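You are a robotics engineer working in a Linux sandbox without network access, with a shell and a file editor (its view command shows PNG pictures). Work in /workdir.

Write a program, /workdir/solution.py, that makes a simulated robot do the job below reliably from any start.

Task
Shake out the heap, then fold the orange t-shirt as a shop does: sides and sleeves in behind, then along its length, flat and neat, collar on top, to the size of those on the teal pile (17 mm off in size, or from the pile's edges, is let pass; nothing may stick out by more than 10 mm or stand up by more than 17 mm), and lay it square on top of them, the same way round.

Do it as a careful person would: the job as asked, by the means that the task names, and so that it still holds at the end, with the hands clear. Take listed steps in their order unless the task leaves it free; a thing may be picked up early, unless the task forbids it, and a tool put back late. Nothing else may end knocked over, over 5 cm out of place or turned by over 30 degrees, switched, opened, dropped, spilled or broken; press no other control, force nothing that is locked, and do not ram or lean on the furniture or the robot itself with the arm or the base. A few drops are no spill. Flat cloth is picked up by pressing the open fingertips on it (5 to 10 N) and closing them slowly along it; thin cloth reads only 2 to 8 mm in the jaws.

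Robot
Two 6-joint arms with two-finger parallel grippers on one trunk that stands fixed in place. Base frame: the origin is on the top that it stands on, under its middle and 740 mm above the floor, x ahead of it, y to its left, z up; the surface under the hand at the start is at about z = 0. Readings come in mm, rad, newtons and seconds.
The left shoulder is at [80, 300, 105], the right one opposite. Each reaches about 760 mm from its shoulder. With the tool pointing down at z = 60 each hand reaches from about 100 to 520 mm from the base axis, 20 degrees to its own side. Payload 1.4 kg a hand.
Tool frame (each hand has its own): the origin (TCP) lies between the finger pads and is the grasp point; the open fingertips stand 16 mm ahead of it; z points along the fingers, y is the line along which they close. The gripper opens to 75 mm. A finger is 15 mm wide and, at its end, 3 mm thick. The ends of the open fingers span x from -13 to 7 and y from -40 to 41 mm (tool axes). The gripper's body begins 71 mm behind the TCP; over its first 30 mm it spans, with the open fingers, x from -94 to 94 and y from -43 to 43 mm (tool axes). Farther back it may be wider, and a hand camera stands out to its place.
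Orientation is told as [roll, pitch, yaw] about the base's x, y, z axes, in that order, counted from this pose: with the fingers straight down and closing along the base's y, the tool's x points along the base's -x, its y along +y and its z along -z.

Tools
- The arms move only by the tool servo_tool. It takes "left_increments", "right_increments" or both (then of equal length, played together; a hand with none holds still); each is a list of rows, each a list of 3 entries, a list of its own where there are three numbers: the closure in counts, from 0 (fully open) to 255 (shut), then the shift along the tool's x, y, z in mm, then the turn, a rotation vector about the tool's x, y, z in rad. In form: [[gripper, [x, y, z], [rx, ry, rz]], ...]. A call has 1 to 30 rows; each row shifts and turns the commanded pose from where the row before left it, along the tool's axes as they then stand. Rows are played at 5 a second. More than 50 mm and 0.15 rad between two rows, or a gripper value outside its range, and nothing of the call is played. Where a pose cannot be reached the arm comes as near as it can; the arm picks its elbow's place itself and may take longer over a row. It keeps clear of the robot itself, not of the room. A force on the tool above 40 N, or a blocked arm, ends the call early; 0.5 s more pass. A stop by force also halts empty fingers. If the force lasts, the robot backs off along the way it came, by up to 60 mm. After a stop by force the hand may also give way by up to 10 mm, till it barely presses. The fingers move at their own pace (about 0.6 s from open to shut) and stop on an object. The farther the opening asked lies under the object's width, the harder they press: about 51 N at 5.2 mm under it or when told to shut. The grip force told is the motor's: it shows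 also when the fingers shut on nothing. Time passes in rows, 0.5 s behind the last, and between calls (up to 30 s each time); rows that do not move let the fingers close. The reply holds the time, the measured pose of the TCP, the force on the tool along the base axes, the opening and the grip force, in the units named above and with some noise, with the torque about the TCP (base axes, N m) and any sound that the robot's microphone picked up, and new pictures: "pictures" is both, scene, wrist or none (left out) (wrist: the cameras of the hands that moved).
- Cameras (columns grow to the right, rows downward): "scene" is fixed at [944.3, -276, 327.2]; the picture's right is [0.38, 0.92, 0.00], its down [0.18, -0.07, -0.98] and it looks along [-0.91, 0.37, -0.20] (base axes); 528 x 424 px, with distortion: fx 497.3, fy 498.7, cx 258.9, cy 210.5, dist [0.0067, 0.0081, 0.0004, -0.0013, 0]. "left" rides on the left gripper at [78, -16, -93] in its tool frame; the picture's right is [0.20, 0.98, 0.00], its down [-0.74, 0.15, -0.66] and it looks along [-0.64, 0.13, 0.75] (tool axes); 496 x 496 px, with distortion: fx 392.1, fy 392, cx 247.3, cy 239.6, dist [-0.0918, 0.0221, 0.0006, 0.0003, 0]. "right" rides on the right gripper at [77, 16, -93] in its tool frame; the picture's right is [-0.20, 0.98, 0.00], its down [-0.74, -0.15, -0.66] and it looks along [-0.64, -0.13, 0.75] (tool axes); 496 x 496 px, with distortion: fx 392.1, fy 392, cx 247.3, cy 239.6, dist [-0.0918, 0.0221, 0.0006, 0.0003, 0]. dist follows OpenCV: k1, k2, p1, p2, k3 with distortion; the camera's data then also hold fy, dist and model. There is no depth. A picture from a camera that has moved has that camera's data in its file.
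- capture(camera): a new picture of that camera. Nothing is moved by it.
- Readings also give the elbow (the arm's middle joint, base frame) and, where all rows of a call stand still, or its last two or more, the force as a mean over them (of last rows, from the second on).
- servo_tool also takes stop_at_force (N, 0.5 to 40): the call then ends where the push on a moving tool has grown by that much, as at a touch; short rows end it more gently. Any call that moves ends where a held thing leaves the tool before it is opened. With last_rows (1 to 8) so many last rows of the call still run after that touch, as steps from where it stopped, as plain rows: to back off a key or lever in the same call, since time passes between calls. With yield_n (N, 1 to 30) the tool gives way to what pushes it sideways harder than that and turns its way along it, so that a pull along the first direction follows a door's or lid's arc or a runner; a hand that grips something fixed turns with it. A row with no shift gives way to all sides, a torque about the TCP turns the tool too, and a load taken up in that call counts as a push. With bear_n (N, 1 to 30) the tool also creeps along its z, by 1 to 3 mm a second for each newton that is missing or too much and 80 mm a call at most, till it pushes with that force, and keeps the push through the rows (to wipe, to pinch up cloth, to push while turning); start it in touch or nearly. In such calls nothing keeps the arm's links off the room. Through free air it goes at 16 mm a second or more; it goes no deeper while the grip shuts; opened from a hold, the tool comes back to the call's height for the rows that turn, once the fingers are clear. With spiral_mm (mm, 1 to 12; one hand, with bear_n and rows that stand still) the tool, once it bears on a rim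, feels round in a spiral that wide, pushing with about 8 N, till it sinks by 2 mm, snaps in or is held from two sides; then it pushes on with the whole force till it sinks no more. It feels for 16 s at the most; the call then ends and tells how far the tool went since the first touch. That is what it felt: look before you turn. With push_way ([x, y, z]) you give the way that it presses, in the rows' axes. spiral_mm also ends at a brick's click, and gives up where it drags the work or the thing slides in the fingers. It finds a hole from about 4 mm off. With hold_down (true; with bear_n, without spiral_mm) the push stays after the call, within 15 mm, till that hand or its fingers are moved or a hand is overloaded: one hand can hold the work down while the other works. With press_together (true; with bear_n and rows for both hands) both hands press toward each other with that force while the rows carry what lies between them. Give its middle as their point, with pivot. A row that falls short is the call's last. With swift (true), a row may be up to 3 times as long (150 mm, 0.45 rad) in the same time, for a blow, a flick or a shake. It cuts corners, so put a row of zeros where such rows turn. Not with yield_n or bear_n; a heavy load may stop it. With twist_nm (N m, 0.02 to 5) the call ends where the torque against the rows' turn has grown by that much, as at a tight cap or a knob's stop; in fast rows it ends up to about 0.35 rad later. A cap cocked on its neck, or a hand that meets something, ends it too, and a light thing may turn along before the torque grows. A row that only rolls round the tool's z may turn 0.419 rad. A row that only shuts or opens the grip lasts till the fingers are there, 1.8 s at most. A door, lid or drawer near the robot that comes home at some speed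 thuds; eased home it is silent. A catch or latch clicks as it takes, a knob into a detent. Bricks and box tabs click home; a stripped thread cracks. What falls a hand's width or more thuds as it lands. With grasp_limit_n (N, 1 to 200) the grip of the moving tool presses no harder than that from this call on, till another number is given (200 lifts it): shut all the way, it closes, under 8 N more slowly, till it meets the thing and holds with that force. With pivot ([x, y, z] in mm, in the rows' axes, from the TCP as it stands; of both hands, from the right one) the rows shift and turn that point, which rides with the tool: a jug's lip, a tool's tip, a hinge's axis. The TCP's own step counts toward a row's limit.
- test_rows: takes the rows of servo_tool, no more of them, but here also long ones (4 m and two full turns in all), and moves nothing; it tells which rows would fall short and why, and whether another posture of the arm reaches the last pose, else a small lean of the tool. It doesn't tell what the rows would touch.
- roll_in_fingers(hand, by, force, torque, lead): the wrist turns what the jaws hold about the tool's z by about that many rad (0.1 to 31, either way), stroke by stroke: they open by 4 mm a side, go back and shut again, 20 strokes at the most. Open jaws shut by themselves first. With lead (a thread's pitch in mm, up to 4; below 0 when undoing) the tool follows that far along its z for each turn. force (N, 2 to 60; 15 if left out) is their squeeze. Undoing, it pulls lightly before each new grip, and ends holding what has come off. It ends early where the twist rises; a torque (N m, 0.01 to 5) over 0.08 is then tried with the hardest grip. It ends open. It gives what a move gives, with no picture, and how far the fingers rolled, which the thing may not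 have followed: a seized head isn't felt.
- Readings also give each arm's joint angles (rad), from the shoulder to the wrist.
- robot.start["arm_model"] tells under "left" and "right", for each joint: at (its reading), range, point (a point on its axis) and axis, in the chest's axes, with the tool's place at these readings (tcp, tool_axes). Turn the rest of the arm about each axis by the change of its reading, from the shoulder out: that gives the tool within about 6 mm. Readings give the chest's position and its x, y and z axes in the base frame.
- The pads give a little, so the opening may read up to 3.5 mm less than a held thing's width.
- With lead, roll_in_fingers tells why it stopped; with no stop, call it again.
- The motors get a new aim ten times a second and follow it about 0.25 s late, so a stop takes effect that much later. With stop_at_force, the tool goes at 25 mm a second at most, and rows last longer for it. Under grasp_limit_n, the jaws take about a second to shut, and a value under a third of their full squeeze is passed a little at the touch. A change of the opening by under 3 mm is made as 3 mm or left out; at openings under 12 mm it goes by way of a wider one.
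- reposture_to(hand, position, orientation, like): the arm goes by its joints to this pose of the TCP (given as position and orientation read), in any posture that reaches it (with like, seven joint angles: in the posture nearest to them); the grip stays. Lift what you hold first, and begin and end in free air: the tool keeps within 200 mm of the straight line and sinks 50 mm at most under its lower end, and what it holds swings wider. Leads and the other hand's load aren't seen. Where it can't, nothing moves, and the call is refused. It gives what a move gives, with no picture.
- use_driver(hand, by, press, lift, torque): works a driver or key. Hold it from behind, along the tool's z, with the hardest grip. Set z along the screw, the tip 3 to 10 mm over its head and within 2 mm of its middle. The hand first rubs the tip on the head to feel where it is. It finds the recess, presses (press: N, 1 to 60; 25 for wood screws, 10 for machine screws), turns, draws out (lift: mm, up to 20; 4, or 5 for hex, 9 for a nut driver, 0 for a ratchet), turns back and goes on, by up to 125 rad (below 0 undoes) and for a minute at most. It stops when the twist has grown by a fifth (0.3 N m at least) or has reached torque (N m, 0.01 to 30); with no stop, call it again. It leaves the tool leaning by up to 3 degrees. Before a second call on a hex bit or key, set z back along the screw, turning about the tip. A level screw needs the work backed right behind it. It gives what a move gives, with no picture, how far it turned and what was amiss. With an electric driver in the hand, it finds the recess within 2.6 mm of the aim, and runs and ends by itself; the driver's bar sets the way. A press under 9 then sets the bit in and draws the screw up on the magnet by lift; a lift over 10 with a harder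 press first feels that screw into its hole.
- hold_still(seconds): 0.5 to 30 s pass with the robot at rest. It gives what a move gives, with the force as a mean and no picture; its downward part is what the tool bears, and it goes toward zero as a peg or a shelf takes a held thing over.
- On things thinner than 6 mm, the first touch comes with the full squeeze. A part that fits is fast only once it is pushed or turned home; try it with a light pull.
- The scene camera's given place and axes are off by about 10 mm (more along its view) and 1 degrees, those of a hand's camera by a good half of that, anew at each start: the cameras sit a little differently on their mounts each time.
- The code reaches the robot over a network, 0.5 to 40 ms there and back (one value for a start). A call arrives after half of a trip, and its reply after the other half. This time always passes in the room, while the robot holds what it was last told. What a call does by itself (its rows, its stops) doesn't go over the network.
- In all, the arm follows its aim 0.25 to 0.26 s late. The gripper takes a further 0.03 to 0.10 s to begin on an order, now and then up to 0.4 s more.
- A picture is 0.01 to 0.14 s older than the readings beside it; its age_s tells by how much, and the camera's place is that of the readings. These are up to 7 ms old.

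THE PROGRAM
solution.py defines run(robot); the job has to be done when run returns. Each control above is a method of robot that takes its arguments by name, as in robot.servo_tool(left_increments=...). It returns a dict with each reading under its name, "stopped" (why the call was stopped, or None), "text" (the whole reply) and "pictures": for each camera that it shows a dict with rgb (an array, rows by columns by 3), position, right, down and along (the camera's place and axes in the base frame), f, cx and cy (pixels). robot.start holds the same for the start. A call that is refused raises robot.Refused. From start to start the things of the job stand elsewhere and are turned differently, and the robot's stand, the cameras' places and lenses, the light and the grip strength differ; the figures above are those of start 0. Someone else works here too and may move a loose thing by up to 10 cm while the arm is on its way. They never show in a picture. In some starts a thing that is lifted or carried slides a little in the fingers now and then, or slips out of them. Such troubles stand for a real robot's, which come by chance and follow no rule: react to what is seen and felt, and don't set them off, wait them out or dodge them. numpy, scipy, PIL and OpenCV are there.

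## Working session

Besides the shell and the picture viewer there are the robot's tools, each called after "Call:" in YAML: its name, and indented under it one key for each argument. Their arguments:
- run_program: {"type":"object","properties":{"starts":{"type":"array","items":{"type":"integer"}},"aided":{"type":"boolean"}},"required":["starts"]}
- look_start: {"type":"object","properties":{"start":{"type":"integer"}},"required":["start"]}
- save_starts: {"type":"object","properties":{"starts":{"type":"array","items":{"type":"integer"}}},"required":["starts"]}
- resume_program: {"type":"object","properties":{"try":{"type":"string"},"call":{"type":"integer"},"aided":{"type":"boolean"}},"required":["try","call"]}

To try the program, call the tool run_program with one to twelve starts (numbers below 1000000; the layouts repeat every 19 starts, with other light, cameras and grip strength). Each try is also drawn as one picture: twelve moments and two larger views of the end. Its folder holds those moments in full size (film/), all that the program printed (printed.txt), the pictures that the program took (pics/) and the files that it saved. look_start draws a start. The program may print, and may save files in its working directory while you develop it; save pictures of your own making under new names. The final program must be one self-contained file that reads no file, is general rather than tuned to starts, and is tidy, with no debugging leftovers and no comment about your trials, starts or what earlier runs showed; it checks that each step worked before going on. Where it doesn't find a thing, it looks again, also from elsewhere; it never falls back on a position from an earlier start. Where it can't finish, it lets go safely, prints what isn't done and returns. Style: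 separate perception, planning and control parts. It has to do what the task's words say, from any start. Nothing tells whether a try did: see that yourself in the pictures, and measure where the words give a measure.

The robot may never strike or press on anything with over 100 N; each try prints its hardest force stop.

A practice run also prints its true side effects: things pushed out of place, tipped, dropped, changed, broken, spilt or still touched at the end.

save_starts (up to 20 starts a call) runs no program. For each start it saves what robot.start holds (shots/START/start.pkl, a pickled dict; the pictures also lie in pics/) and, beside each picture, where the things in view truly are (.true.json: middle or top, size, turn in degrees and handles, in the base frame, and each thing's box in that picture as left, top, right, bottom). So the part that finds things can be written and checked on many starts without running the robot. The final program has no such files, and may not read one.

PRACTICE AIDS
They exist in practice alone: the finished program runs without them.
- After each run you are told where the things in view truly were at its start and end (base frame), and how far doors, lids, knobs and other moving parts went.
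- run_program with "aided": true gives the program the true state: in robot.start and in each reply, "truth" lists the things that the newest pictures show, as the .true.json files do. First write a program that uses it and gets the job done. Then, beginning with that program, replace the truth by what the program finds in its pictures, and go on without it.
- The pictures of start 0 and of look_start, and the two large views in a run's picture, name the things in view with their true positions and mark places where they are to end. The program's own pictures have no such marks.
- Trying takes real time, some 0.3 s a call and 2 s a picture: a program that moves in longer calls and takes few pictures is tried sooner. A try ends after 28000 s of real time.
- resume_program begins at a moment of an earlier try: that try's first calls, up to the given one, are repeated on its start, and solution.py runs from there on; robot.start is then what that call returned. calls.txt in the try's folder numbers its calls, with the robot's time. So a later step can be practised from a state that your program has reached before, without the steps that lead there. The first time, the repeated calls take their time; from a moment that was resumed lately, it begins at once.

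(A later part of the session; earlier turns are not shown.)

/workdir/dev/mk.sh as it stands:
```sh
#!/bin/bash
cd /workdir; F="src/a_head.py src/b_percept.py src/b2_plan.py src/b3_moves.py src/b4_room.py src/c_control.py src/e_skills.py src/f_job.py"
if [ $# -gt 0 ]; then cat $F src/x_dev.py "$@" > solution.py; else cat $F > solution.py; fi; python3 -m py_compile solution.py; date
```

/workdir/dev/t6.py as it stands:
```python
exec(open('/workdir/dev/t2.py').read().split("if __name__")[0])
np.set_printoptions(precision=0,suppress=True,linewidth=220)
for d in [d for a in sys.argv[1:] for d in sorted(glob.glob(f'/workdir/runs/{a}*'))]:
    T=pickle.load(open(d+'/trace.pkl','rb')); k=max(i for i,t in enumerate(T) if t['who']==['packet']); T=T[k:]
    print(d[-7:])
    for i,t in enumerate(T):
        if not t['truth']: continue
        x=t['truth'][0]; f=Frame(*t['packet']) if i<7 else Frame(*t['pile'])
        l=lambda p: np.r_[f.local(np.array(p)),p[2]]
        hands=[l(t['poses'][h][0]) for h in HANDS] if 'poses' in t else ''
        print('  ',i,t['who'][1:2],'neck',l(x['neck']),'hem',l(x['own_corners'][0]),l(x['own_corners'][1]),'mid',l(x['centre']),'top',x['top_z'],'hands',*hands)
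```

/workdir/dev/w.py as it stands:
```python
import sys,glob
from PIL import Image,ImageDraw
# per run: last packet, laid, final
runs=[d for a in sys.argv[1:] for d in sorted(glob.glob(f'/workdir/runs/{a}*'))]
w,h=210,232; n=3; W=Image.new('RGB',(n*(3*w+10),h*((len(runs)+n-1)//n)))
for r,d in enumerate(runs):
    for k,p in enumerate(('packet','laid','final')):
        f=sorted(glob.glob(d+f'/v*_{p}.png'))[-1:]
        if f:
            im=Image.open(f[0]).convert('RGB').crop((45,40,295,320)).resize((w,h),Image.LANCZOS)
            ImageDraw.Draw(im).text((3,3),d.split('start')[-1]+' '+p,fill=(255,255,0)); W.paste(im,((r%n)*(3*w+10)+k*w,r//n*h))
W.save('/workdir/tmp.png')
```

Call:
run_program:
  starts: [63,90,76,77,79,88,91,92,86,59,62,74]
  aided: true

```text
start 63: the program ran to its end; ended at 445 s after 193 calls; force stops 0; side effects: none; picture: runs/060_start63/film.png
truly, at the start (base frame, mm): orange t-shirt middle [297.0, -73.0, 2.0], its own corners (two of the hem, then the upper outer ends) [[528.0, 94.0, 2.0], [529.0, -239.0, 2.0], [183.0, -326.0, 3.0], [181.0, 179.0, 3.0]], the middle of its top edge [94.0, -74.0, 2.0], 100% lying open; folded teal t-shirt middle [396.0, 424.0, 31.0], turned 89.0 degrees; folded teal t-shirt middle [386.0, 422.0, 10.0], turned 87.0 degrees
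truly, at the end (base frame, mm): orange t-shirt middle [414.0, 423.0, 56.0], its own corners (two of the hem, then the upper outer ends) [[344.0, 353.0, 47.0], [344.0, 485.0, 47.0], [380.0, 369.0, 63.0], [418.0, 442.0, 48.0]], the middle of its top edge [301.0, 425.0, 43.0], 25% lying open; folded teal t-shirt middle [396.0, 424.0, 31.0], turned 89.0 degrees; folded teal t-shirt middle [386.0, 422.0, 10.0], turned 87.0 degrees
The shirt lies on the pile, 220 by 190 mm; its edges are at most 3 mm off the pile's.

start 90: the program ran to its end; ended at 507 s after 207 calls; force stops 0; side effects: none; picture: runs/060_start90/film.png
truly, at the start (base frame, mm): orange t-shirt middle [334.0, -156.0, 2.0], its own corners (two of the hem, then the upper outer ends) [[558.0, 21.0, 2.0], [573.0, -312.0, 2.0], [231.0, -414.0, 3.0], [208.0, 91.0, 3.0]], the middle of its top edge [131.0, -165.0, 2.0], 100% lying open; folded teal t-shirt middle [386.0, 287.0, 31.0], turned 98.0 degrees; folded teal t-shirt middle [375.0, 277.0, 10.0], turned 95.0 degrees
truly, at the end (base frame, mm): orange t-shirt middle [399.0, 287.0, 55.0], its own corners (two of the hem, then the upper outer ends) [[336.0, 207.0, 48.0], [309.0, 334.0, 47.0], [366.0, 226.0, 63.0], [400.0, 315.0, 52.0]], the middle of its top edge [292.0, 273.0, 43.0], 25% lying open; folded teal t-shirt middle [386.0, 287.0, 31.0], turned 98.0 degrees; folded teal t-shirt middle [375.0, 277.0, 10.0], turned 95.0 degrees
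The shirt lies on the pile, 219 by 186 mm; its edges are at most 7 mm off the pile's.

start 76: the program ran to its end; ended at 419 s after 175 calls; force stops 0; side effects: none; picture: runs/060_start76/film.png
truly, at the start (base frame, mm): orange t-shirt middle [287.0, 12.0, 2.0], its own corners (two of the hem, then the upper outer ends) [[547.0, 129.0, 2.0], [481.0, -197.0, 2.0], [124.0, -212.0, 3.0], [225.0, 282.0, 3.0]], the middle of its top edge [88.0, 53.0, 2.0], 100% lying open; folded teal t-shirt middle [335.0, 462.0, 31.0], turned 76.0 degrees; folded teal t-shirt middle [326.0, 462.0, 10.0], turned 74.0 degrees
truly, at the end (base frame, mm): orange t-shirt middle [345.0, 457.0, 54.0], its own corners (two of the hem, then the upper outer ends) [[259.0, 425.0, 48.0], [299.0, 546.0, 48.0], [298.0, 411.0, 60.0], [333.0, 502.0, 55.0]], the middle of its top edge [235.0, 482.0, 43.0], 26% lying open; folded teal t-shirt middle [335.0, 461.0, 31.0], turned 76.0 degrees; folded teal t-shirt middle [326.0, 462.0, 10.0], turned 74.0 degrees
The shirt lies on the pile, 224 by 189 mm; its edges are at most 5 mm off the pile's.

start 77: the program ran to its end; ended at 427 s after 183 calls; force stops 0; side effects: none; picture: runs/060_start77/film.png
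truly, at the start (base frame, mm): orange t-shirt middle [302.0, -85.0, 2.0], its own corners (two of the hem, then the upper outer ends) [[525.0, 92.0, 2.0], [541.0, -241.0, 2.0], [199.0, -343.0, 3.0], [175.0, 161.0, 3.0]], the middle of its top edge [99.0, -95.0, 2.0], 100% lying open; folded teal t-shirt middle [360.0, 358.0, 31.0], turned 72.0 degrees; folded teal t-shirt middle [350.0, 356.0, 10.0], turned 69.0 degrees
truly, at the end (base frame, mm): orange t-shirt middle [372.0, 352.0, 54.0], its own corners (two of the hem, then the upper outer ends) [[289.0, 314.0, 47.0], [320.0, 437.0, 47.0], [320.0, 311.0, 61.0], [386.0, 383.0, 48.0]], the middle of its top edge [259.0, 385.0, 43.0], 28% lying open
The shirt lies on the pile, 228 by 189 mm; its edges are at most 5 mm off the pile's.

start 79: the program ran to its end; ended at 627 s after 227 calls; force stops 0; side effects: none; picture: runs/060_start79/film.png
truly, at the start (base frame, mm): orange t-shirt middle [399.0, -358.0, 2.0], its own corners (two of the hem, then the upper outer ends) [[443.0, -76.0, 2.0], [680.0, -310.0, 2.0], [498.0, -617.0, 3.0], [138.0, -262.0, 3.0]], the middle of its top edge [256.0, -502.0, 2.0], 100% lying open; folded teal t-shirt middle [250.0, 57.0, 31.0], turned 132.0 degrees; folded teal t-shirt middle [243.0, 50.0, 10.0], turned 130.0 degrees
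truly, at the end (base frame, mm): orange t-shirt middle [261.0, 69.0, 55.0], its own corners (two of the hem, then the upper outer ends) [[227.0, -30.0, 48.0], [157.0, 66.0, 47.0], [250.0, 22.0, 56.0], [297.0, 82.0, 58.0]], the middle of its top edge [171.0, 3.0, 43.0], 26% lying open; folded teal t-shirt middle [250.0, 57.0, 31.0], turned 133.0 degrees; folded teal t-shirt middle [243.0, 49.0, 10.0], turned 130.0 degrees
The shirt lies on the pile, 222 by 198 mm; its edges are at most 13 mm off the pile's.

start 88: the program ran to its end; ended at 489 s after 209 calls; force stops 0; side effects: none; picture: runs/060_start88/film.png
truly, at the start (base frame, mm): orange t-shirt middle [294.0, -8.0, 2.0], its own corners (two of the hem, then the upper outer ends) [[543.0, 131.0, 2.0], [505.0, -200.0, 2.0], [152.0, -246.0, 3.0], [208.0, 255.0, 3.0]], the middle of its top edge [92.0, 14.0, 2.0], 100% lying open; folded teal t-shirt middle [400.0, 511.0, 31.0], turned 73.0 degrees; folded teal t-shirt middle [390.0, 510.0, 10.0], turned 71.0 degrees
truly, at the end (base frame, mm): orange t-shirt middle [410.0, 508.0, 55.0], its own corners (two of the hem, then the upper outer ends) [[330.0, 470.0, 47.0], [364.0, 595.0, 47.0], [357.0, 469.0, 67.0], [417.0, 532.0, 47.0]], the middle of its top edge [305.0, 550.0, 43.0], 26% lying open; folded teal t-shirt middle [400.0, 511.0, 31.0], turned 73.0 degrees
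The shirt lies on the pile, 225 by 194 mm; its edges are at most 7 mm off the pile's.

start 91: the program ran to its end; ended at 494 s after 203 calls; force stops 0; side effects: none; picture: runs/060_start91/film.png
truly, at the start (base frame, mm): orange t-shirt middle [285.0, -42.0, 2.0], its own corners (two of the hem, then the upper outer ends) [[504.0, 140.0, 2.0], [528.0, -192.0, 2.0], [188.0, -302.0, 3.0], [152.0, 201.0, 3.0]], the middle of its top edge [83.0, -57.0, 2.0], 100% lying open; folded teal t-shirt middle [339.0, 419.0, 31.0], turned 122.0 degrees; folded teal t-shirt middle [334.0, 414.0, 10.0], turned 119.0 degrees
truly, at the end (base frame, mm): orange t-shirt middle [347.0, 424.0, 56.0], its own corners (two of the hem, then the upper outer ends) [[324.0, 336.0, 46.0], [260.0, 452.0, 47.0], [331.0, 363.0, 63.0], [334.0, 430.0, 47.0]], the middle of its top edge [253.0, 366.0, 43.0], 27% lying open; folded teal t-shirt middle [339.0, 419.0, 31.0], turned 122.0 degrees; folded teal t-shirt middle [334.0, 414.0, 10.0], turned 119.0 degrees
The shirt lies on the pile, 212 by 206 mm; its edges are at most 19 mm off the pile's.
TROUBLE Trouble('the shirt does not lie square')

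start 92: the program ran to its end; ended at 713 s after 250 calls; force stops 0; side effects: none; picture: runs/060_start92/film.png
truly, at the start (base frame, mm): orange t-shirt middle [463.0, -340.0, 2.0], its own corners (two of the hem, then the upper outer ends) [[446.0, -55.0, 2.0], [727.0, -233.0, 2.0], [614.0, -572.0, 3.0], [188.0, -301.0, 3.0]], the middle of its top edge [354.0, -511.0, 2.0], 100% lying open; folded teal t-shirt middle [219.0, 76.0, 31.0], turned 150.0 degrees; folded teal t-shirt middle [221.0, 60.0, 10.0], turned 147.0 degrees
truly, at the end (base frame, mm): orange t-shirt middle [231.0, 88.0, 54.0], its own corners (two of the hem, then the upper outer ends) [[252.0, 5.0, 47.0], [152.0, 42.0, 46.0], [247.0, 38.0, 62.0], [238.0, 108.0, 46.0]], the middle of its top edge [176.0, -13.0, 43.0], 26% lying open; folded teal t-shirt middle [226.0, 84.0, 31.0], turned 150.0 degrees; folded teal t-shirt middle [228.0, 67.0, 10.0], turned 147.0 degrees
The shirt lies on the pile, 225 by 190 mm; its edges are at most 3 mm off the pile's.

start 86: the program ran to its end; ended at 460 s after 190 calls; force stops 0; side effects: none; picture: runs/060_start86/film.png
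truly, at the start (base frame, mm): orange t-shirt middle [295.0, -71.0, 2.0], its own corners (two of the hem, then the upper outer ends) [[497.0, 131.0, 2.0], [550.0, -198.0, 2.0], [222.0, -339.0, 3.0], [141.0, 159.0, 3.0]], the middle of its top edge [95.0, -104.0, 2.0], 100% lying open; folded teal t-shirt middle [302.0, 387.0, 31.0], turned 63.0 degrees; folded teal t-shirt middle [293.0, 383.0, 10.0], turned 61.0 degrees
truly, at the end (base frame, mm): orange t-shirt middle [308.0, 386.0, 54.0], its own corners (two of the hem, then the upper outer ends) [[196.0, 363.0, 48.0], [274.0, 479.0, 47.0], [254.0, 361.0, 63.0], [316.0, 396.0, 46.0]], the middle of its top edge [209.0, 433.0, 43.0], 27% lying open; folded teal t-shirt middle [303.0, 387.0, 31.0], turned 63.0 degrees; folded teal t-shirt middle [294.0, 383.0, 10.0], turned 61.0 degrees
The shirt lies on the pile, 219 by 195 mm; its edges are at most 10 mm off the pile's.

start 59: the program ran to its end; ended at 398 s after 174 calls; force stops 0; side effects: none; picture: runs/060_start59/film.png
truly, at the start (base frame, mm): orange t-shirt middle [288.0, -26.0, 2.0], its own corners (two of the hem, then the upper outer ends) [[514.0, 147.0, 2.0], [524.0, -186.0, 2.0], [181.0, -282.0, 3.0], [166.0, 223.0, 3.0]], the middle of its top edge [85.0, -32.0, 2.0], 100% lying open; folded teal t-shirt middle [337.0, 416.0, 31.0], turned 76.0 degrees; folded teal t-shirt middle [328.0, 416.0, 10.0], turned 73.0 degrees
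truly, at the end (base frame, mm): orange t-shirt middle [348.0, 410.0, 54.0], its own corners (two of the hem, then the upper outer ends) [[261.0, 370.0, 47.0], [313.0, 496.0, 50.0], [289.0, 374.0, 63.0], [366.0, 410.0, 47.0]], the middle of its top edge [237.0, 441.0, 43.0], 27% lying open; folded teal t-shirt middle [337.0, 416.0, 31.0], turned 76.0 degrees; folded teal t-shirt middle [328.0, 416.0, 10.0], turned 73.0 degrees
The shirt lies on the pile, 230 by 195 mm; its edges are at most 4 mm off the pile's.

start 62: the program ran to its end; ended at 403 s after 174 calls; force stops 0; side effects: none; picture: runs/060_start62/film.png
truly, at the start (base frame, mm): orange t-shirt middle [277.0, 8.0, 2.0], its own corners (two of the hem, then the upper outer ends) [[502.0, 183.0, 2.0], [514.0, -150.0, 2.0], [171.0, -249.0, 3.0], [153.0, 256.0, 3.0]], the middle of its top edge [74.0, 0.0, 2.0], 100% lying open; folded teal t-shirt middle [352.0, 366.0, 31.0], turned 92.0 degrees; folded teal t-shirt middle [342.0, 361.0, 10.0], turned 90.0 degrees
truly, at the end (base frame, mm): orange t-shirt middle [366.0, 359.0, 55.0], its own corners (two of the hem, then the upper outer ends) [[298.0, 300.0, 47.0], [306.0, 434.0, 48.0], [321.0, 307.0, 61.0], [391.0, 366.0, 47.0]], the middle of its top edge [250.0, 358.0, 43.0], 26% lying open; folded teal t-shirt middle [352.0, 366.0, 31.0], turned 92.0 degrees; folded teal t-shirt middle [342.0, 361.0, 10.0], turned 90.0 degrees
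The shirt lies on the pile, 226 by 189 mm; its edges are at most 4 mm off the pile's.

start 74: the program ran to its end; ended at 398 s after 163 calls; force stops 0; side effects: none; picture: runs/060_start74/film.png
truly, at the start (base frame, mm): orange t-shirt middle [282.0, -1.0, 2.0], its own corners (two of the hem, then the upper outer ends) [[512.0, 167.0, 2.0], [515.0, -165.0, 2.0], [169.0, -254.0, 3.0], [165.0, 250.0, 3.0]], the middle of its top edge [79.0, -3.0, 2.0], 100% lying open; folded teal t-shirt middle [344.0, 417.0, 31.0], turned 72.0 degrees; folded teal t-shirt middle [335.0, 415.0, 10.0], turned 69.0 degrees
truly, at the end (base frame, mm): orange t-shirt middle [358.0, 409.0, 54.0], its own corners (two of the hem, then the upper outer ends) [[265.0, 374.0, 46.0], [332.0, 495.0, 47.0], [303.0, 375.0, 63.0], [377.0, 414.0, 47.0]], the middle of its top edge [249.0, 452.0, 43.0], 27% lying open; folded teal t-shirt middle [345.0, 417.0, 31.0], turned 71.0 degrees; folded teal t-shirt middle [336.0, 415.0, 10.0], turned 69.0 degrees
The shirt lies on the pile, 226 by 196 mm; its edges are at most 7 mm off the pile's.
```

```bash
cd /workdir && python3 dev/fin.py 060; grep -E "FAIL|TEAL|TROUBLE|nudge" runs/060*/log.txt | grep ":R" | cut -c1-200; python3 dev/w.py 060
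```

```text
59 ['224x186'] [0.8, 0.0] [6.3, 8.0] | L [  0  -3  -1   6] c( -2   3) a 3.4 | F [  2  -3   2   4] c( -2   1) a 2.9 | F [  4  -3   0   6] c( -3   2) a 3.4 top ['81.0', '74.0', '71.0'] ['76.5', '72.'] []
62 ['225x180'] [0.4, 0.0] [8.6, 8.2] | L [ -4  -6  -0  -2] c( -2  -1) a-0.0 | F [ -0  -4  -0  -1] c( -2  -0) a-0.0 | F [  1  -4  -0   0] c( -2   0) a 2.3 top ['81.0', '75.0', '74.0'] ['75.', '73.5'] []
63 ['226x182'] [0.6, 0.2] [7.9, 7.9] | L [-11  -4  -4   5] c(  4   4) a 0.8 | F [ -6  -4  -2   2] c(  2   2) a 0.8 | F [ -6  -2  -2   4] c(  2   3) a 2.5 top ['91.0', '79.0', '75.0'] ['78.', '73.5'] []
74 ['228x184'] [0.8, 0.0] [7.2, 7.2] | L [-13   2   2   5] c(  7   1) a 4.1 | F [ -7   4   1   6] c(  6   3) a 4.3 top ['84.0', '75.0'] ['73.5'] []
76 ['224x184'] [0.8, 0.0] [7.2, 8.4] | L [ -2  -7   2  -2] c( -3  -2) a-0.0 | F [ -2  -4   0   0] c( -1   0) a-0.0 top ['79.0', '72.0'] ['72.'] []
77 ['228x184'] [0.8, 0.0] [7.5, 8.8] | L [  1  -4  -1   1] c( -2   1) a 1.2 | F [  2  -4  -1   1] c( -3   1) a 1.2 top ['81.0', '74.0'] ['73.5'] []
79 ['216x183'] [0.4, 0.2] [7.9, 8.2] | L [-10  -4  -2  12] c(  3   7) a 4.4 | F [ -8   0  -2  13] c(  4   8) a 4.0 | F [ -8   2  -2  13] c(  5   8) a 4.2 | F [ -8   0  -1  10] c(  4   6) a 5.0 top ['87.0', '76.0', '74.0', '78.0'] ['75.', '76.5', '73.5'] []
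86 ['218x184'] [0.8, -0.4] [8.4, 7.0] | L [  2 -15   0   4] c( -8   2) a 1.6 | F [  4 -14   2   4] c( -8   2) a-0.0 top ['89.0', '78.0'] ['73.5'] []
88 ['224x180'] [0.8, 0.0] [7.2, 8.5] | L [ -6 -10  -4   5] c( -2   4) a 3.9 | F [  0  -6  -2   5] c( -3   4) a 3.6 | F [  3  -6  -4   8] c( -4   6) a 4.0 | F [  3  -7  -4   8] c( -5   6) a 4.8 top ['93.0', '77.0', '76.0', '75.0'] ['76.5', '75.', '73.5'] []
90 ['217x177'] [0.4, 0.0] [7.7, 8.4] | L [-12  -4  -0   5] c(  4   3) a-1.7 | F [ -6  -4  -2  -1] c(  1   0) a-0.8 top ['77.0', '72.0'] ['73.5'] []
91 ['229x190'] [0.2, 0.4] [8.0, 8.0] | L [ -4 -18   6  12] c( -8   2) a-3.2 | F [ -2 -14   6   8] c( -6   1) a-2.5 | F [ -2 -14   5  10] c( -6   2) a-2.4 | F [ -4 -14   4  12] c( -5   4) a-1.6 | F [ -4 -14   4  13] c( -5   5) a-1.6 top ['86.0', '83.0', '78.0', '77.0', '77.0'] ['82.5', '76.5', '76.5', '76.5'] ["Trouble('the shirt does not lie square') "]
92 ['226x182'] [0.0, 0.2] [6.4, 7.7] | L [ -9  -1   4   2] c(  4  -0) a-0.0 | F [ -6   2   5  -4] c(  4  -4) a-0.0 | F [ -4   2   5  -2] c(  3  -4) a-1.8 | F [ -4   2   5  -2] c(  3  -4) a-1.6 | F [ -6   2   4  -2] c(  4  -3) a-0.0 top ['84.0', '77.0', '76.0', '75.0', '75.0'] ['78.', '78.', '76.5', '78.'] []
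runs/060_start79/log.txt:R   plan ['nudge', 'finish'] 5 ['left']
runs/060_start79/log.txt:R   nudge 195 [-47.  93.] 17 [5, 11]
runs/060_start79/log.txt:R   plan ['nudge', 'finish'] 3 ['left']
runs/060_start79/log.txt:R   nudge 214 [-52.  92.] 18 [3, 11]
runs/060_start86/log.txt:R FAIL 97 travel<park<look_at stopped in row 6 (right hand): the arm was blocked; the commanded pose is now the measured one []
runs/060_start91/log.txt:R   plan ['nudge', 'finish'] 0 []
runs/060_start91/log.txt:R   nudge 179 [-19.  98.] 5 [0, None]
runs/060_start91/log.txt:R TROUBLE Trouble('the shirt does not lie square') 
runs/060_start92/log.txt:R   TEAL MOVED 181 move<glide<lay_on_pile [7. 8.]
```

View /workdir/tmp.png

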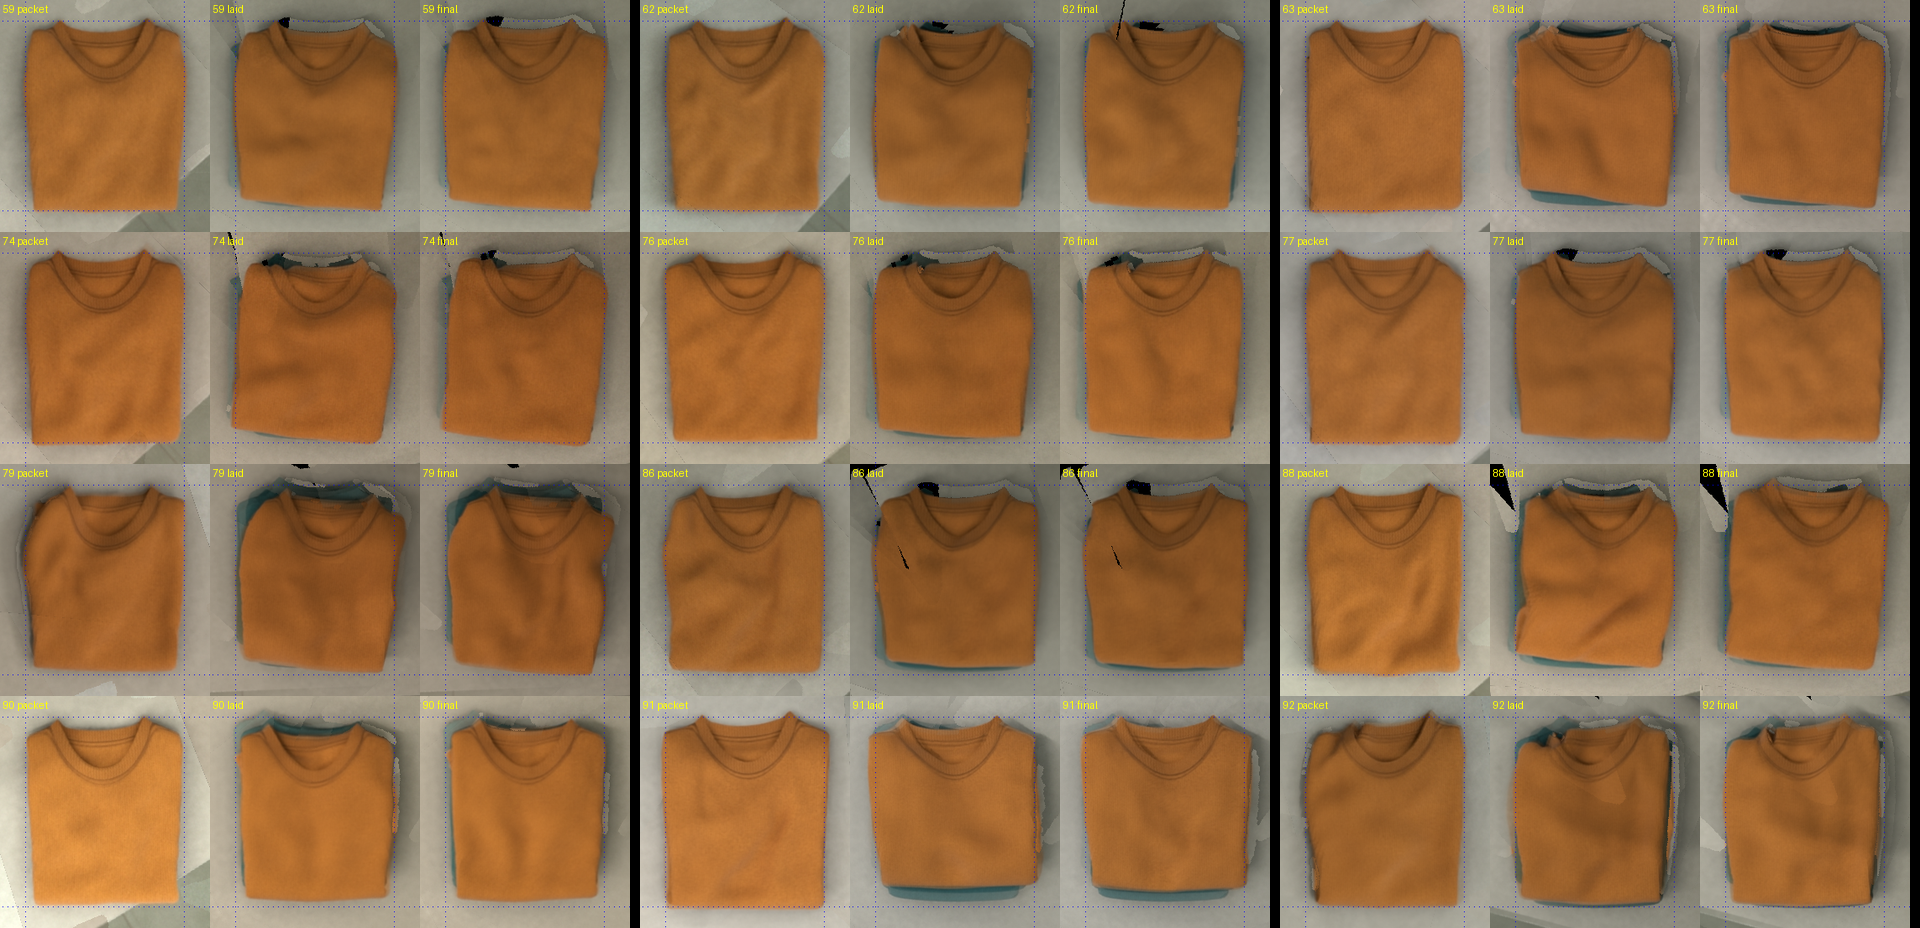

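```bash
cd /workdir && cat dev/fin.py; for s in 92 91; do echo == $s; sed -n '/R   scoop/,/R LAID/p' runs/060_start$s/log.txt | grep -v "look_\|park" | cut -c1-190; grep -E "R (pile|packet|FINAL|strip|  final|  laid|  packet|calib)" runs/060_start$s/log.txt | cut -c1-230; done; dev/mk.sh; python3 dev/t6.py 060_start91 060_start92 060_start79 060_start86
```

```text
import sys,glob,re,numpy as np
# edges relative to the true top box (229 x 189): + = beyond the pile's edge
for d in [d for a in sys.argv[1:] for d in sorted(glob.glob(f'/workdir/runs/{a}*'))]:
    L=open(d+'/log.txt').read().replace('np.float64','')
    pl=re.findall(r'R pile \d+ \S+ \S+ \[\(\[(\S+), (\S+)\], (\S+)\)',L); pc=[float(x) for x in pl[-1]] if pl else [0,0,0]
    sc=re.findall(r'R   scoop \d+ \w+ (\[.*?\]) (.*)',L); toes=[round(float(x),1) for x in re.findall(r'\((\S+?)\)',sc[-1][1])] if sc else None
    pk=re.findall(r'R packet \d+ \S+ (\S+)',L)
    out=[]
    for tag in('LAID','FINAL'):
        for m in re.findall(r'R '+tag+r' box u (\S+) (\S+) v (\S+) (\S+) rect \[.*?\] \[.*?\] (\S+) ',L):
            u0,u1,v0,v1,a=map(float,m); e=np.array([-(u0-pc[0])-114.5,u1-pc[0]-114.5,-(v0-pc[1])-94.5,v1-pc[1]-94.5])
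            out.append('%s [%3.0f %3.0f %3.0f %3.0f] c(%3.0f %3.0f) a%4.1f'%(tag[0],*e,(e[1]-e[0])/2,(e[3]-e[2])/2,-a))
    tops=re.findall(r'(?:laid|final) own .* top (\S+)',L); h=re.findall(r'R   height \d+ \d+ \[.*?(\S+)\s*\]',L)
    print(d.split('/')[-1][4:].replace('start',''),pk[-1:] ,toes,' '.join(s[0] for s in sc),'|',' | '.join(out),'top',tops,h, re.findall('TROUBLE (.*)',L))
== 92
R   scoop 175 True [6.4, 7.7] {'left': np.float64(1.1102230246251565e-16), 'right': np.float64(0.20000000000000007)}
  [176] move<glide<take_up_packet    t=545.8 real=1801 l aim[ 464.3 -134.    65. ] off[ 0.3  1.4 -8.4] z[-15 -86 -48] F[-1.6  1.2 -0.1] e=0.57 w=6.4 
  [176] move<glide<take_up_packet    t=545.8 real=1801 r aim[ 420.1 -207.8   65. ] off[-1.6  1.2 -5.5] z[ 62  43 -66] F[-1.1 -0.7 -0.9] e=2.34 w=7.7 
  [177] move<glide<lay_on_pile       t=547.8 real=1823 l aim[ 464.3 -134.   140. ] off[  0.8  -1.4 -13.9] z[-19 -92 -34] F[ 0.1  0.7 -1.2] e=0.52 w=6.4 
  [177] move<glide<lay_on_pile       t=547.8 real=1823 r aim[ 420.1 -207.8  140. ] off[-0.3  1.5 -5.6] z[ 61  42 -67] F[-1.8  0.4 -1.1] e=2.11 w=7.7 
  [178] move<glide<lay_on_pile       t=553.7 real=1886 l aim[171.5  84.6 139.8] off[ 1.9 -2.2  0.8] z[ 23   5 -97] F[-0.4 -0.9  0.4] e=1.86 w=6.2 
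  [178] move<glide<lay_on_pile       t=553.7 real=1886 r aim[245.7  41.8 140. ] off[-0.2 -2.6 -0.2] z[-43  60 -67] F[-1.4 -1.9 -1.2] e=1.34 w=7.3 
  [179] move<glide<lay_on_pile       t=555.5 real=1905 l aim[171.3  84.5 101.9] off[ 1.5 -0.9  3.9] z[ 11  17 -98] F[0.  0.  1.1] e=1.87 w=5.9 
  [179] move<glide<lay_on_pile       t=555.5 real=1905 r aim[245.7  41.8 102. ] off[ 0.8 -1.2  3.3] z[-42  61 -67] F[-0.8 -0.1  0.3] e=1.46 w=7.3 
  [180] move<glide<lay_on_pile       t=557.5 real=1931 l aim[152.6  95.   57.3] off[ 3.9 -3.8  1.8] z[ -1  27 -96] F[ 0.2 -1.1  1.9] e=1.97 w=6.2 
  [180] move<glide<lay_on_pile       t=557.5 real=1931 r aim[262.4  32.6  57.6] off[-3.8  1.5  4.1] z[-61  71 -35] F[-1.3 -0.1  0.3] e=1.37 w=7.3 
  [181] move<glide<lay_on_pile       t=559.7 real=1961 l aim[168.7 122.8  57.4] off[ 3.4 -7.8  1.9] z[ 20  11 -97] F[ 1.4 -0.9  0.4] e=2.22 w=5.9 
  [181] move<glide<lay_on_pile       t=559.7 real=1961 r aim[278.4  60.3  57.7] off[-2.5 -2.4  2.3] z[-61  71 -36] F[-2.9 -1.1  0.4] e=1.20 w=7.3 
R   TEAL MOVED 181 move<glide<lay_on_pile [7. 8.]
  [182] move<glide<lay_on_pile       t=560.9 real=1977 l aim[164.7 115.8  57.3] off[ 4.4 -2.5  0.7] z[ 16  16 -97] F[ 0.3  1.  -0.3] e=2.17 w=5.9 
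  [182] move<glide<lay_on_pile       t=560.9 real=1977 r aim[274.5  53.4  57.7] off[-0.8  2.2  0.4] z[-61  71 -34] F[ 0.4 -0.2  0.4] e=1.22 w=7.3 
  [183] move<slip_out<lay_on_pile    t=564.3 real=2005 l aim[121.5 126.1 145.5] off[ 0.1  1.2 -2. ] z[ 27 -14 -95] F[ 0.8 -0.4  0.3] e=2.12 w=26.2 
  [183] move<slip_out<lay_on_pile    t=564.3 real=2005 r aim[304.4  19.8 145.7] off[-0.6  2.8 -5.7] z[-47  75 -46] F[ 1.  -0.1  0.6] e=1.18 w=25.3 
R LAID box u -108.5 110.5 v -96.0 99.0 rect [1. 2.] [195. 219.] 0.0 sides [(-82, 85), (-93, 96), (-96, 97), (-96, 97), (-91, 94), (-87, 76)] ends [(-81, 107), (-98, 110), (-98, 109)]
R pile 9 (222,78,1.04) 229x193 [([-3.0, 2.0], 0.1), ([-16.0, -8.0], -2.9)]
R strip (441,-320,0.96) 433x172
R strip (355,-254,0.38) 434x170
R packet 110 (493,-199,3.55) 222x179
R   packet own [[-58, -65, 5], [-64, 46, 5], [-26, -45, 24], [36, 1, 4]] corners [[-94, -75], [109, -86], [110, 81], [-103, 83]] neck [-105.    1.] top 44.0 open 0.26
R packet 119 (491,-199,3.56) 221x182
R   packet own [[-60, -64, 5], [-65, 47, 5], [-25, -45, 22], [35, 2, 4]] corners [[-91, -84], [107, -86], [110, 79], [-101, 85]] neck [-105.   -2.] top 39.0 open 0.27
R packet 135 (486,-178,4.94) 224x182
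R   packet own [[-60, -61, 5], [-66, 46, 5], [-24, -45, 21], [34, 4, 4]] corners [[-104, 85], [-96, -79], [107, -84], [109, 81]] neck [-105.   -3.] top 37.0 open 0.27
R packet 149 (446,-173,5.74) 230x181
R   packet own [[-60, -59, 5], [-65, 49, 5], [-24, -43, 21], [35, 6, 4]] corners [[111, 83], [-103, 87], [-95, -75], [107, -82]] neck [-105.   -1.] top 37.0 open 0.27
R pile 159 (223,78,1.05) 229x193 [([-3.0, 2.0], -0.0), ([-16.0, -8.0], -3.0)]
R packet 168 (447,-174,5.73) 226x182
R   packet own [[-61, -58, 5], [-67, 49, 5], [-26, -43, 21], [34, 6, 4]] corners [[110, 83], [-104, 87], [-96, -75], [106, -82]] neck [-106.   -1.] top 37.0 open 0.27
R   laid own [[-47, -64, 47], [-66, 42, 46], [-22, -43, 65], [33, 1, 46]] corners [[102, -86], [105, 78], [-97, 84], [-82, -84]] neck [-100.   -4.] top 84.0 open 0.25
R FINAL box u -111.5 113.5 v -97.5 93.0 rect [ 1. -2.] [190. 225.] 0.0 sides [(-88, 84), (-96, 85), (-97, 91), (-97, 93), (-93, 90), (-87, 76)] ends [(-83, 110), (-101, 113), (-102, 110)]
R   final own [[-49, -63, 47], [-67, 43, 46], [-23, -44, 63], [33, 1, 46]] corners [[106, -86], [106, 78], [-101, 82], [-86, -86]] neck [-102.   -7.] top 77.0 open 0.26
R FINAL box u -113.0 113.5 v -97.5 94.5 rect [ 1. -1.] [192. 226.] 1.8 sides [(-88, 84), (-94, 93), (-96, 93), (-96, 93), (-91, 84), (-85, 76)] ends [(-84, 110), (-99, 113), (-101, 110)]
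R   final own [[-48, -63, 47], [-66, 43, 46], [-23, -43, 63], [33, 1, 46]] corners [[107, -85], [107, 79], [-102, 83], [-86, -86]] neck [-102.   -6.] top 76.0 open 0.26
R FINAL box u -113.0 113.5 v -97.5 94.5 rect [ 1. -1.] [192. 226.] 1.6 sides [(-87, 85), (-94, 93), (-96, 93), (-96, 94), (-91, 85), (-85, 78)] ends [(-86, 110), (-99, 113), (-101, 112)]
R   final own [[-48, -62, 47], [-66, 43, 46], [-22, -41, 62], [34, 2, 46]] corners [[108, -85], [107, 79], [-102, 83], [-86, -86]] neck [-102.   -6.] top 75.0 open 0.26
R FINAL box u -111.5 113.5 v -96.0 94.5 rect [ 1. -1.] [190. 225.] 0.0 sides [(-87, 85), (-94, 93), (-96, 93), (-96, 94), (-91, 85), (-84, 78)] ends [(-86, 112), (-99, 113), (-101, 112)]
R   final own [[-48, -62, 47], [-66, 43, 46], [-22, -41, 62], [34, 2, 46]] corners [[108, -84], [107, 79], [-102, 84], [-85, -84]] neck [-102.   -5.] top 75.0 open 0.26
== 91
R   scoop 132 True [8.0, 8.0] {'left': np.float64(0.20000000000000007), 'right': np.float64(0.4)}
  [133] move<glide<take_up_packet    t=327.1 real=1298 l aim[409.5  38.7  65. ] off[-1.7 -0.2 -6.8] z[ 22 -72 -66] F[ 1.2  0.1 -1.5] e=1.91 w=8.0 
  [133] move<glide<take_up_packet    t=327.1 real=1298 r aim[401.8 -45.4  65. ] off[ 2.4 -0.8 -2.4] z[ 32  90 -31] F[0.  0.1 0.2] e=2.65 w=8.0 
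  [134] move<glide<lay_on_pile       t=329.1 real=1324 l aim[409.5  38.7 140. ] off[-1.6 -0.3 -7.5] z[ 22 -72 -66] F[ 0.4 -0.7 -0.6] e=1.71 w=8.0 
  [134] move<glide<lay_on_pile       t=329.1 real=1324 r aim[401.8 -45.4 140. ] off[ -0.9  -1.2 -11.1] z[ 31  89 -32] F[-0.4 -0.4 -1.2] e=2.54 w=8.0 
  [135] move<glide<lay_on_pile       t=333.9 real=1395 l aim[304.1 441.4 140. ] off[-0.2 -0.9 -1.2] z[ 63 -41 -66] F[ 0.3 -2.3 -1.3] e=1.83 w=7.7 
  [135] move<glide<lay_on_pile       t=333.9 real=1395 r aim[351.1 371.1 140. ] off[ 4.  -3.7  0.2] z[-30  91 -28] F[-1.6 -3.3 -0.6] e=0.73 w=8.0 
  [136] move<glide<lay_on_pile       t=335.7 real=1424 l aim[304.1 441.4 102. ] off[1.4 0.9 2.4] z[ 63 -41 -66] F[0.3 0.6 1.2] e=1.94 w=7.7 
  [136] move<glide<lay_on_pile       t=335.7 real=1424 r aim[351.1 371.1 102. ] off[ 3.5 -2.3  6.5] z[-30  91 -28] F[1.4 0.  0.6] e=0.81 w=8.0 
  [137] move<glide<lay_on_pile       t=337.6 real=1457 l aim[292.4 457.7  58.3] off[ 0.8 -4.2 -0.4] z[ 72 -59 -36] F[ 1.3 -1.6  1.1] e=1.89 w=7.7 
  [137] move<glide<lay_on_pile       t=337.6 real=1457 r aim[359.3 355.8  55.4] off[-4.6  3.6  9.5] z[-32  91 -26] F[0.4 1.  0.3] e=0.97 w=8.0 
  [138] move<glide<lay_on_pile       t=339.9 real=1495 l aim[319.4 474.8  58.3] off[-3.1 -4.  -0.4] z[ 73 -59 -36] F[-0.7 -2.1  1.1] e=1.77 w=7.7 
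  [138] move<glide<lay_on_pile       t=339.9 real=1495 r aim[386.4 373.   55.4] off[-7.9  4.2  5.4] z[-33  91 -24] F[-2.9 -2.5  1.2] e=0.55 w=8.0 
  [139] move<glide<lay_on_pile       t=341.0 real=1516 l aim[312.7 470.5  58.3] off[ 0.5 -2.6 -2.3] z[ 73 -59 -35] F[1.3 0.3 0. ] e=1.79 w=7.7 
  [139] move<glide<lay_on_pile       t=341.0 real=1516 r aim[379.6 368.7  55.4] off[-5.1  5.1  0.8] z[-33  91 -24] F[0.4 2.9 0.3] e=0.66 w=8.0 
  [140] move<slip_out<lay_on_pile    t=343.9 real=1548 l aim[278.1 499.4 146.2] off[ 1.4 -1.5 -2.2] z[ 73 -41 -54] F[ 0.6 -1.4 -1.1] e=1.67 w=25.5 
  [140] move<slip_out<lay_on_pile    t=343.9 real=1548 r aim[394.8 326.  143.5] off[  0.2   1.7 -14.8] z[-31  92 -25] F[-1.4  0.6 -0.4] e=0.91 w=25.5 
R LAID box u -116.0 91.0 v -102.0 105.0 rect [-11.   1.] [203. 205.] 3.2 sides [(-100, 93), (-102, 94), (-100, 102), (-97, 103), (-91, 103), (-87, 96)] ends [(-102, 88), (-98, 91), (-99, 86)
R pile 9 (343,422,0.57) 229x191 [([-5.0, -1.0], -0.6), ([-12.0, -2.0], -3.6)]
R strip (292,-40,0.06) 434x184
R packet 81 (439,-30,3.23) 231x188
R   packet own [[-68, -73, 6], [-58, 80, 5], [-31, -43, 15], [7, 19, 5]] corners [[-93, 100], [-98, -90], [113, -93], [115, 95]] neck [-106.    6.] top 35.0 open 0.29
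R packet 92 (439,-31,3.22) 229x192
R   packet own [[-68, -75, 6], [-60, 76, 5], [-31, -45, 11], [6, 16, 5]] corners [[-94, 100], [-96, -95], [110, -93], [113, 93]] neck [-106.    2.] top 29.0 open 0.29
R packet 106 (410,-4,6.19) 230x193
R   packet own [[-70, -76, 6], [-62, 75, 5], [-32, -46, 10], [3, 16, 5]] corners [[111, 92], [-96, 100], [-96, -93], [108, -92]] neck [-107.    0.] top 31.0 open 0.29
R pile 115 (343,422,0.56) 230x190 [([-5.0, -1.0], -0.4), ([-12.0, -2.0], -3.4)]
R packet 125 (411,-4,6.18) 229x190
R   packet own [[-70, -76, 6], [-62, 74, 5], [-32, -47, 10], [3, 15, 5]] corners [[111, 92], [-97, 99], [-96, -94], [108, -92]] neck [-107.   -1.] top 31.0 open 0.29
R   laid own [[-56, -61, 45], [-53, 64, 47], [-35, -49, 68], [1, 10, 46]] corners [[85, -88], [80, 95], [-93, 93], [-93, -104]] neck [-103.   -7.] top 86.0 open 0.26
R FINAL box u -117.5 95.5 v -102.0 102.0 rect [-10.   2.] [203. 212.] 2.5 sides [(-100, 96), (-102, 96), (-99, 102), (-96, 100), (-90, 99), (-85, 94)] ends [(-101, 91), (-102, 95), (-104, 92)]
R   final own [[-57, -62, 46], [-53, 66, 47], [-37, -48, 64], [-2, 12, 47]] corners [[87, -89], [86, 94], [-95, 96], [-92, -102]] neck [-106.   -5.] top 83.0 open 0.27
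R FINAL box u -117.5 95.5 v -100.5 103.5 rect [-10.   3.] [203. 211.] 2.4 sides [(-99, 100), (-100, 100), (-97, 103), (-94, 102), (-90, 99), (-85, 94)] ends [(-101, 89), (-101, 95), (-104, 92)]
R   final own [[-60, -63, 46], [-53, 69, 48], [-41, -45, 63], [-2, 12, 47]] corners [[87, -88], [87, 94], [-93, 101], [-95, -98]] neck [-105.    0.] top 78.0 open 0.27
R FINAL box u -116.0 95.5 v -99.0 105.0 rect [-9.  4.] [204. 210.] 1.6 sides [(-99, 102), (-99, 100), (-97, 105), (-94, 103), (-90, 99), (-87, 94)] ends [(-99, 89), (-101, 95), (-104, 91)]
R   final own [[-61, -62, 46], [-54, 70, 47], [-41, -45, 63], [-2, 12, 47]] corners [[87, -88], [86, 95], [-94, 101], [-96, -98]] neck [-105.    0.] top 77.0 open 0.27
R FINAL box u -116.0 95.5 v -99.0 106.5 rect [-9.  5.] [206. 210.] 1.6 sides [(-97, 102), (-99, 106), (-97, 106), (-94, 103), (-88, 100), (-85, 96)] ends [(-101, 89), (-101, 95), (-104, 91)]
R   final own [[-62, -63, 46], [-54, 70, 47], [-42, -44, 63], [-3, 11, 47]] corners [[87, -88], [86, 95], [-94, 101], [-97, -97]] neck [-106.    1.] top 77.0 open 0.27
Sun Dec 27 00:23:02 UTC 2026
start91
   0 [] neck [-107.   -1.    2.] hem [-70. -76.   6.] [-62.  74.   5.] mid [11. -1. 11.] top 31.0 hands
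   1 ['descend'] neck [-107.   -1.    2.] hem [-70. -76.   6.] [-62.  74.   5.] mid [11. -1. 11.] top 31.0 hands [ -9. 100.  38.] [ -17. -100.   39.]
   2 ['scoop'] neck [-101.    1.    2.] hem [-59. -47.   8.] [-51.  66.   6.] mid [15.  0. 16.] top 42.0 hands [ 0. 49. 29.] [  1. -51.  29.]
   3 ['scoop'] neck [-106.   -2.    5.] hem [-61. -52.   7.] [-57.  68.   5.] mid [11.  1. 13.] top 48.0 hands [-6. 58.  7.] [ -5. -57.   8.]
   4 ['glide'] neck [-106.   -1.    5.] hem [-63. -55.  11.] [-56.  68.   7.] mid [ 8. -0. 19.] top 50.0 hands [-8. 58. 23.] [ -8. -59.  23.]
   5 ['glide'] neck [-96.  -6.  21.] hem [-56. -46.  45.] [-49.  57.  42.] mid [ 8.  3. 45.] top 89.0 hands [-7. 42. 58.] [ -2. -43.  63.]
   6 ['glide'] neck [-101.   -4.   95.] hem [-59. -47. 112.] [-52.  57. 116.] mid [  5.   2. 114.] top 163.0 hands [ -7.  42. 132.] [ -5. -44. 129.]
   7 ['glide'] neck [-116.  -15.  104.] hem [-74. -58. 124.] [-68.  51. 120.] mid [-13.  -8. 123.] top 171.0 hands [-23.  36. 139.] [-19. -53. 140.]
   8 ['glide'] neck [-115.  -15.   71.] hem [-73. -56.  93.] [-66.  52.  85.] mid [-12.  -7.  91.] top 136.0 hands [-21.  37. 104.] [-19. -51. 109.]
   9 ['glide'] neck [-125.   -9.   43.] hem [-80. -61.  50.] [-75.  63.  46.] mid [-15.  -2.  61.] top 90.0 hands [-25.  53.  58.] [-23. -59.  65.]
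   10 ['glide'] neck [-98.  -5.  43.] hem [-52. -58.  48.] [-50.  66.  47.] mid [ 9.  0. 60.] top 89.0 hands [ 4. 55. 58.] [  6. -57.  61.]
   11 ['glide'] neck [-102.   -6.   43.] hem [-54. -59.  45.] [-52.  65.  47.] mid [ 7. -1. 58.] top 85.0 hands [-0. 55. 56.] [  1. -58.  56.]
   12 ['slip_out'] neck [-103.   -7.   43.] hem [-56. -61.  45.] [-53.  64.  47.] mid [ 6. -2. 60.] top 86.0 hands [-13.  98. 144.] [  -6. -108.  129.]
start92
   0 [] neck [-106.   -1.    2.] hem [-61. -58.   5.] [-67.  49.   5.] mid [11. -1. 14.] top 37.0 hands
   1 ['descend'] neck [-106.   -1.    2.] hem [-61. -58.   5.] [-67.  49.   5.] mid [11. -1. 14.] top 37.0 hands [-7. 91. 44.] [ -8. -94.  38.]
   2 ['scoop'] neck [-107.    0.    2.] hem [-58. -58.   5.] [-66.  48.   5.] mid [11. -1. 16.] top 40.0 hands [-2. 56. 29.] [  1. -49.  30.]
   3 ['scoop'] neck [-105.   -1.    2.] hem [-59. -59.   5.] [-66.  46.   5.] mid [ 9. -3. 13.] top 35.0 hands [-4. 62.  8.] [ -4. -56.  12.]
   4 ['glide'] neck [-108.   -5.    4.] hem [-63. -64.   6.] [-67.  44.   6.] mid [ 6. -7. 17.] top 39.0 hands [-5. 60. 27.] [ -7. -61.  22.]
   5 ['glide'] neck [-100.   -6.    5.] hem [-57. -58.  39.] [-63.  39.  22.] mid [ 6. -4. 37.] top 89.0 hands [-7. 44. 57.] [ -7. -43.  59.]
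   6 ['glide'] neck [-92. -12.  71.] hem [-55. -60. 114.] [-61.  33.  90.] mid [  7.  -8. 108.] top 165.0 hands [ -5.  42. 126.] [ -6. -42. 134.]
   7 ['glide'] neck [-115.   -0.   89.] hem [-72. -57. 116.] [-84.  38. 113.] mid [-13.  -3. 117.] top 171.0 hands [-21.  45. 141.] [-22. -39. 140.]
   8 ['glide'] neck [-114.   -2.   53.] hem [-69. -58.  82.] [-84.  38.  77.] mid [-11.  -3.  83.] top 137.0 hands [-20.  46. 106.] [-20. -39. 105.]
   9 ['glide'] neck [-121.   -1.   46.] hem [-69. -60.  47.] [-88.  47.  46.] mid [-11.  -1.  57.] top 89.0 hands [-22.  64.  59.] [-20. -53.  62.]
   10 ['glide'] neck [-95.  -5.  45.] hem [-44. -64.  47.] [-63.  42.  48.] mid [15. -4. 57.] top 91.0 hands [ 7. 62. 59.] [  9. -56.  60.]
   11 ['glide'] neck [-96.  -4.  43.] hem [-45. -64.  47.] [-64.  42.  47.] mid [15. -4. 56.] top 89.0 hands [ 4. 64. 58.] [  6. -55.  58.]
   12 ['slip_out'] neck [-100.   -4.   43.] hem [-47. -64.  47.] [-66.  42.  46.] mid [13. -2. 58.] top 84.0 hands [ -8. 112. 143.] [ -7. -98. 140.]
start79
   0 [] neck [-104.    7.    7.] hem [-85. -59.   5.] [-77.  63.   5.] mid [ 8. -3. 13.] top 35.0 hands
   1 ['descend'] neck [-104.    7.    7.] hem [-85. -59.   5.] [-77.  63.   5.] mid [ 8. -3. 13.] top 35.0 hands [-19.  92.  41.] [-12. -95.  36.]
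   2 ['scoop'] neck [-98.  12.   8.] hem [-77. -54.   5.] [-66.  65.   6.] mid [13. -0. 16.] top 39.0 hands [ 2. 52. 27.] [ -1. -49.  29.]
   3 ['scoop'] neck [-100.   11.    7.] hem [-76. -56.   5.] [-70.  62.   6.] mid [ 9.  0. 13.] top 34.0 hands [-6. 59.  5.] [ -6. -56.   9.]
   4 ['glide'] neck [-98.   9.   4.] hem [-77. -61.   6.] [-68.  59.   6.] mid [ 8. -3. 18.] top 42.0 hands [-6. 57. 21.] [ -7. -60.  23.]
   5 ['glide'] neck [-92.  11.  11.] hem [-68. -53.  26.] [-58.  55.  22.] mid [ 7. -1. 44.] top 95.0 hands [-6. 42. 53.] [ -8. -42.  62.]
   6 ['glide'] neck [-93.   4.  95.] hem [-68. -51.  96.] [-53.  46. 100.] mid [  8.  -3. 119.] top 168.0 hands [ -3.  42. 137.] [ -7. -40. 135.]
   7 ['glide'] neck [-114.   24.  104.] hem [-87. -41.  94.] [-71.  71. 112.] mid [-12.   3. 121.] top 177.0 hands [-23.  48. 140.] [-26. -33. 137.]
   8 ['glide'] neck [-113.   17.   65.] hem [-83. -44.  58.] [-73.  69.  76.] mid [-10.   3.  86.] top 139.0 hands [-23.  48. 103.] [-25. -33. 103.]
   9 ['glide'] neck [-112.   20.   45.] hem [-86. -44.  43.] [-77.  75.  46.] mid [-8.  3. 59.] top 100.0 hands [-25.  59.  63.] [-23. -47.  61.]
   10 ['glide'] neck [-87.  19.  51.] hem [-71. -47.  50.] [-54.  75.  47.] mid [18.  2. 59.] top 100.0 hands [ 4. 59. 65.] [  7. -48.  60.]
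   11 ['glide'] neck [-89.  20.  47.] hem [-72. -47.  48.] [-54.  74.  46.] mid [17.  2. 58.] top 99.0 hands [ 1. 60. 63.] [  3. -48.  56.]
   12 ['slip_out'] neck [-91.  19.  43.] hem [-73. -47.  48.] [-56.  74.  46.] mid [16.  3. 59.] top 87.0 hands [-25. 104. 146.] [-12. -94. 140.]
start86
   0 [] neck [-100.   -5.    2.] hem [-81. -72.   6.] [-68.  63.   7.] mid [11. -4. 13.] top 42.0 hands
   1 ['descend'] neck [-100.   -5.    2.] hem [-81. -72.   6.] [-68.  63.   7.] mid [11. -4. 13.] top 42.0 hands [-40.  99.  34.] [ 12. -95.  39.]
   2 ['scoop'] neck [-103.    9.    2.] hem [-87. -59.   6.] [-62.  71.   6.] mid [ 8.  4. 16.] top 44.0 hands [11. 52. 27.] [-12. -51.  29.]
   3 ['scoop'] neck [-105.    1.    2.] hem [-86. -64.   6.] [-67.  66.   6.] mid [ 4.  2. 14.] top 46.0 hands [-2. 56.  7.] [-12. -60.  10.]
   4 ['glide'] neck [-105.    2.    3.] hem [-87. -68.   6.] [-69.  66.  10.] mid [ 1.  1. 18.] top 46.0 hands [-7. 56. 18.] [-11. -63.  23.]
   5 ['glide'] neck [-93.   7.  11.] hem [-74. -64.  31.] [-63.  62.  36.] mid [ 4.  4. 45.] top 89.0 hands [-6. 42. 54.] [ -8. -44.  63.]
   6 ['glide'] neck [-93.   7.  83.] hem [-74. -64. 102.] [-62.  60. 108.] mid [  4.   2. 116.] top 161.0 hands [ -5.  40. 126.] [ -8. -43. 135.]
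   7 ['glide'] neck [-108.    5.   93.] hem [-77. -60.  90.] [-79.  59. 126.] mid [-10.   3. 124.] top 178.0 hands [-19.  39. 138.] [-23. -45. 137.]
   8 ['glide'] neck [-115.    2.   65.] hem [-83. -67.  67.] [-80.  60.  89.] mid [-14.   2.  90.] top 141.0 hands [-22.  40. 103.] [-24. -44. 106.]
   9 ['glide'] neck [-118.    2.   38.] hem [-102.  -69.   46.] [-83.  67.  49.] mid [-14.   1.  58.] top 96.0 hands [-20.  55.  61.] [-27. -58.  60.]
   10 ['glide'] neck [-94.   8.  43.] hem [-82. -63.  48.] [-53.  71.  51.] mid [12.  2. 58.] top 97.0 hands [11. 56. 62.] [ -0. -59.  57.]
   11 ['glide'] neck [-96.   4.  43.] hem [-80. -66.  50.] [-57.  70.  48.] mid [11.  2. 60.] top 97.0 hands [ 5. 56. 59.] [ -3. -58.  68.]
   12 ['slip_out'] neck [-95.   4.  43.] hem [-80. -66.  48.] [-58.  71.  47.] mid [11.  2. 57.] top 89.0 hands [-25.  90. 143.] [   9. -104.  136.]
```

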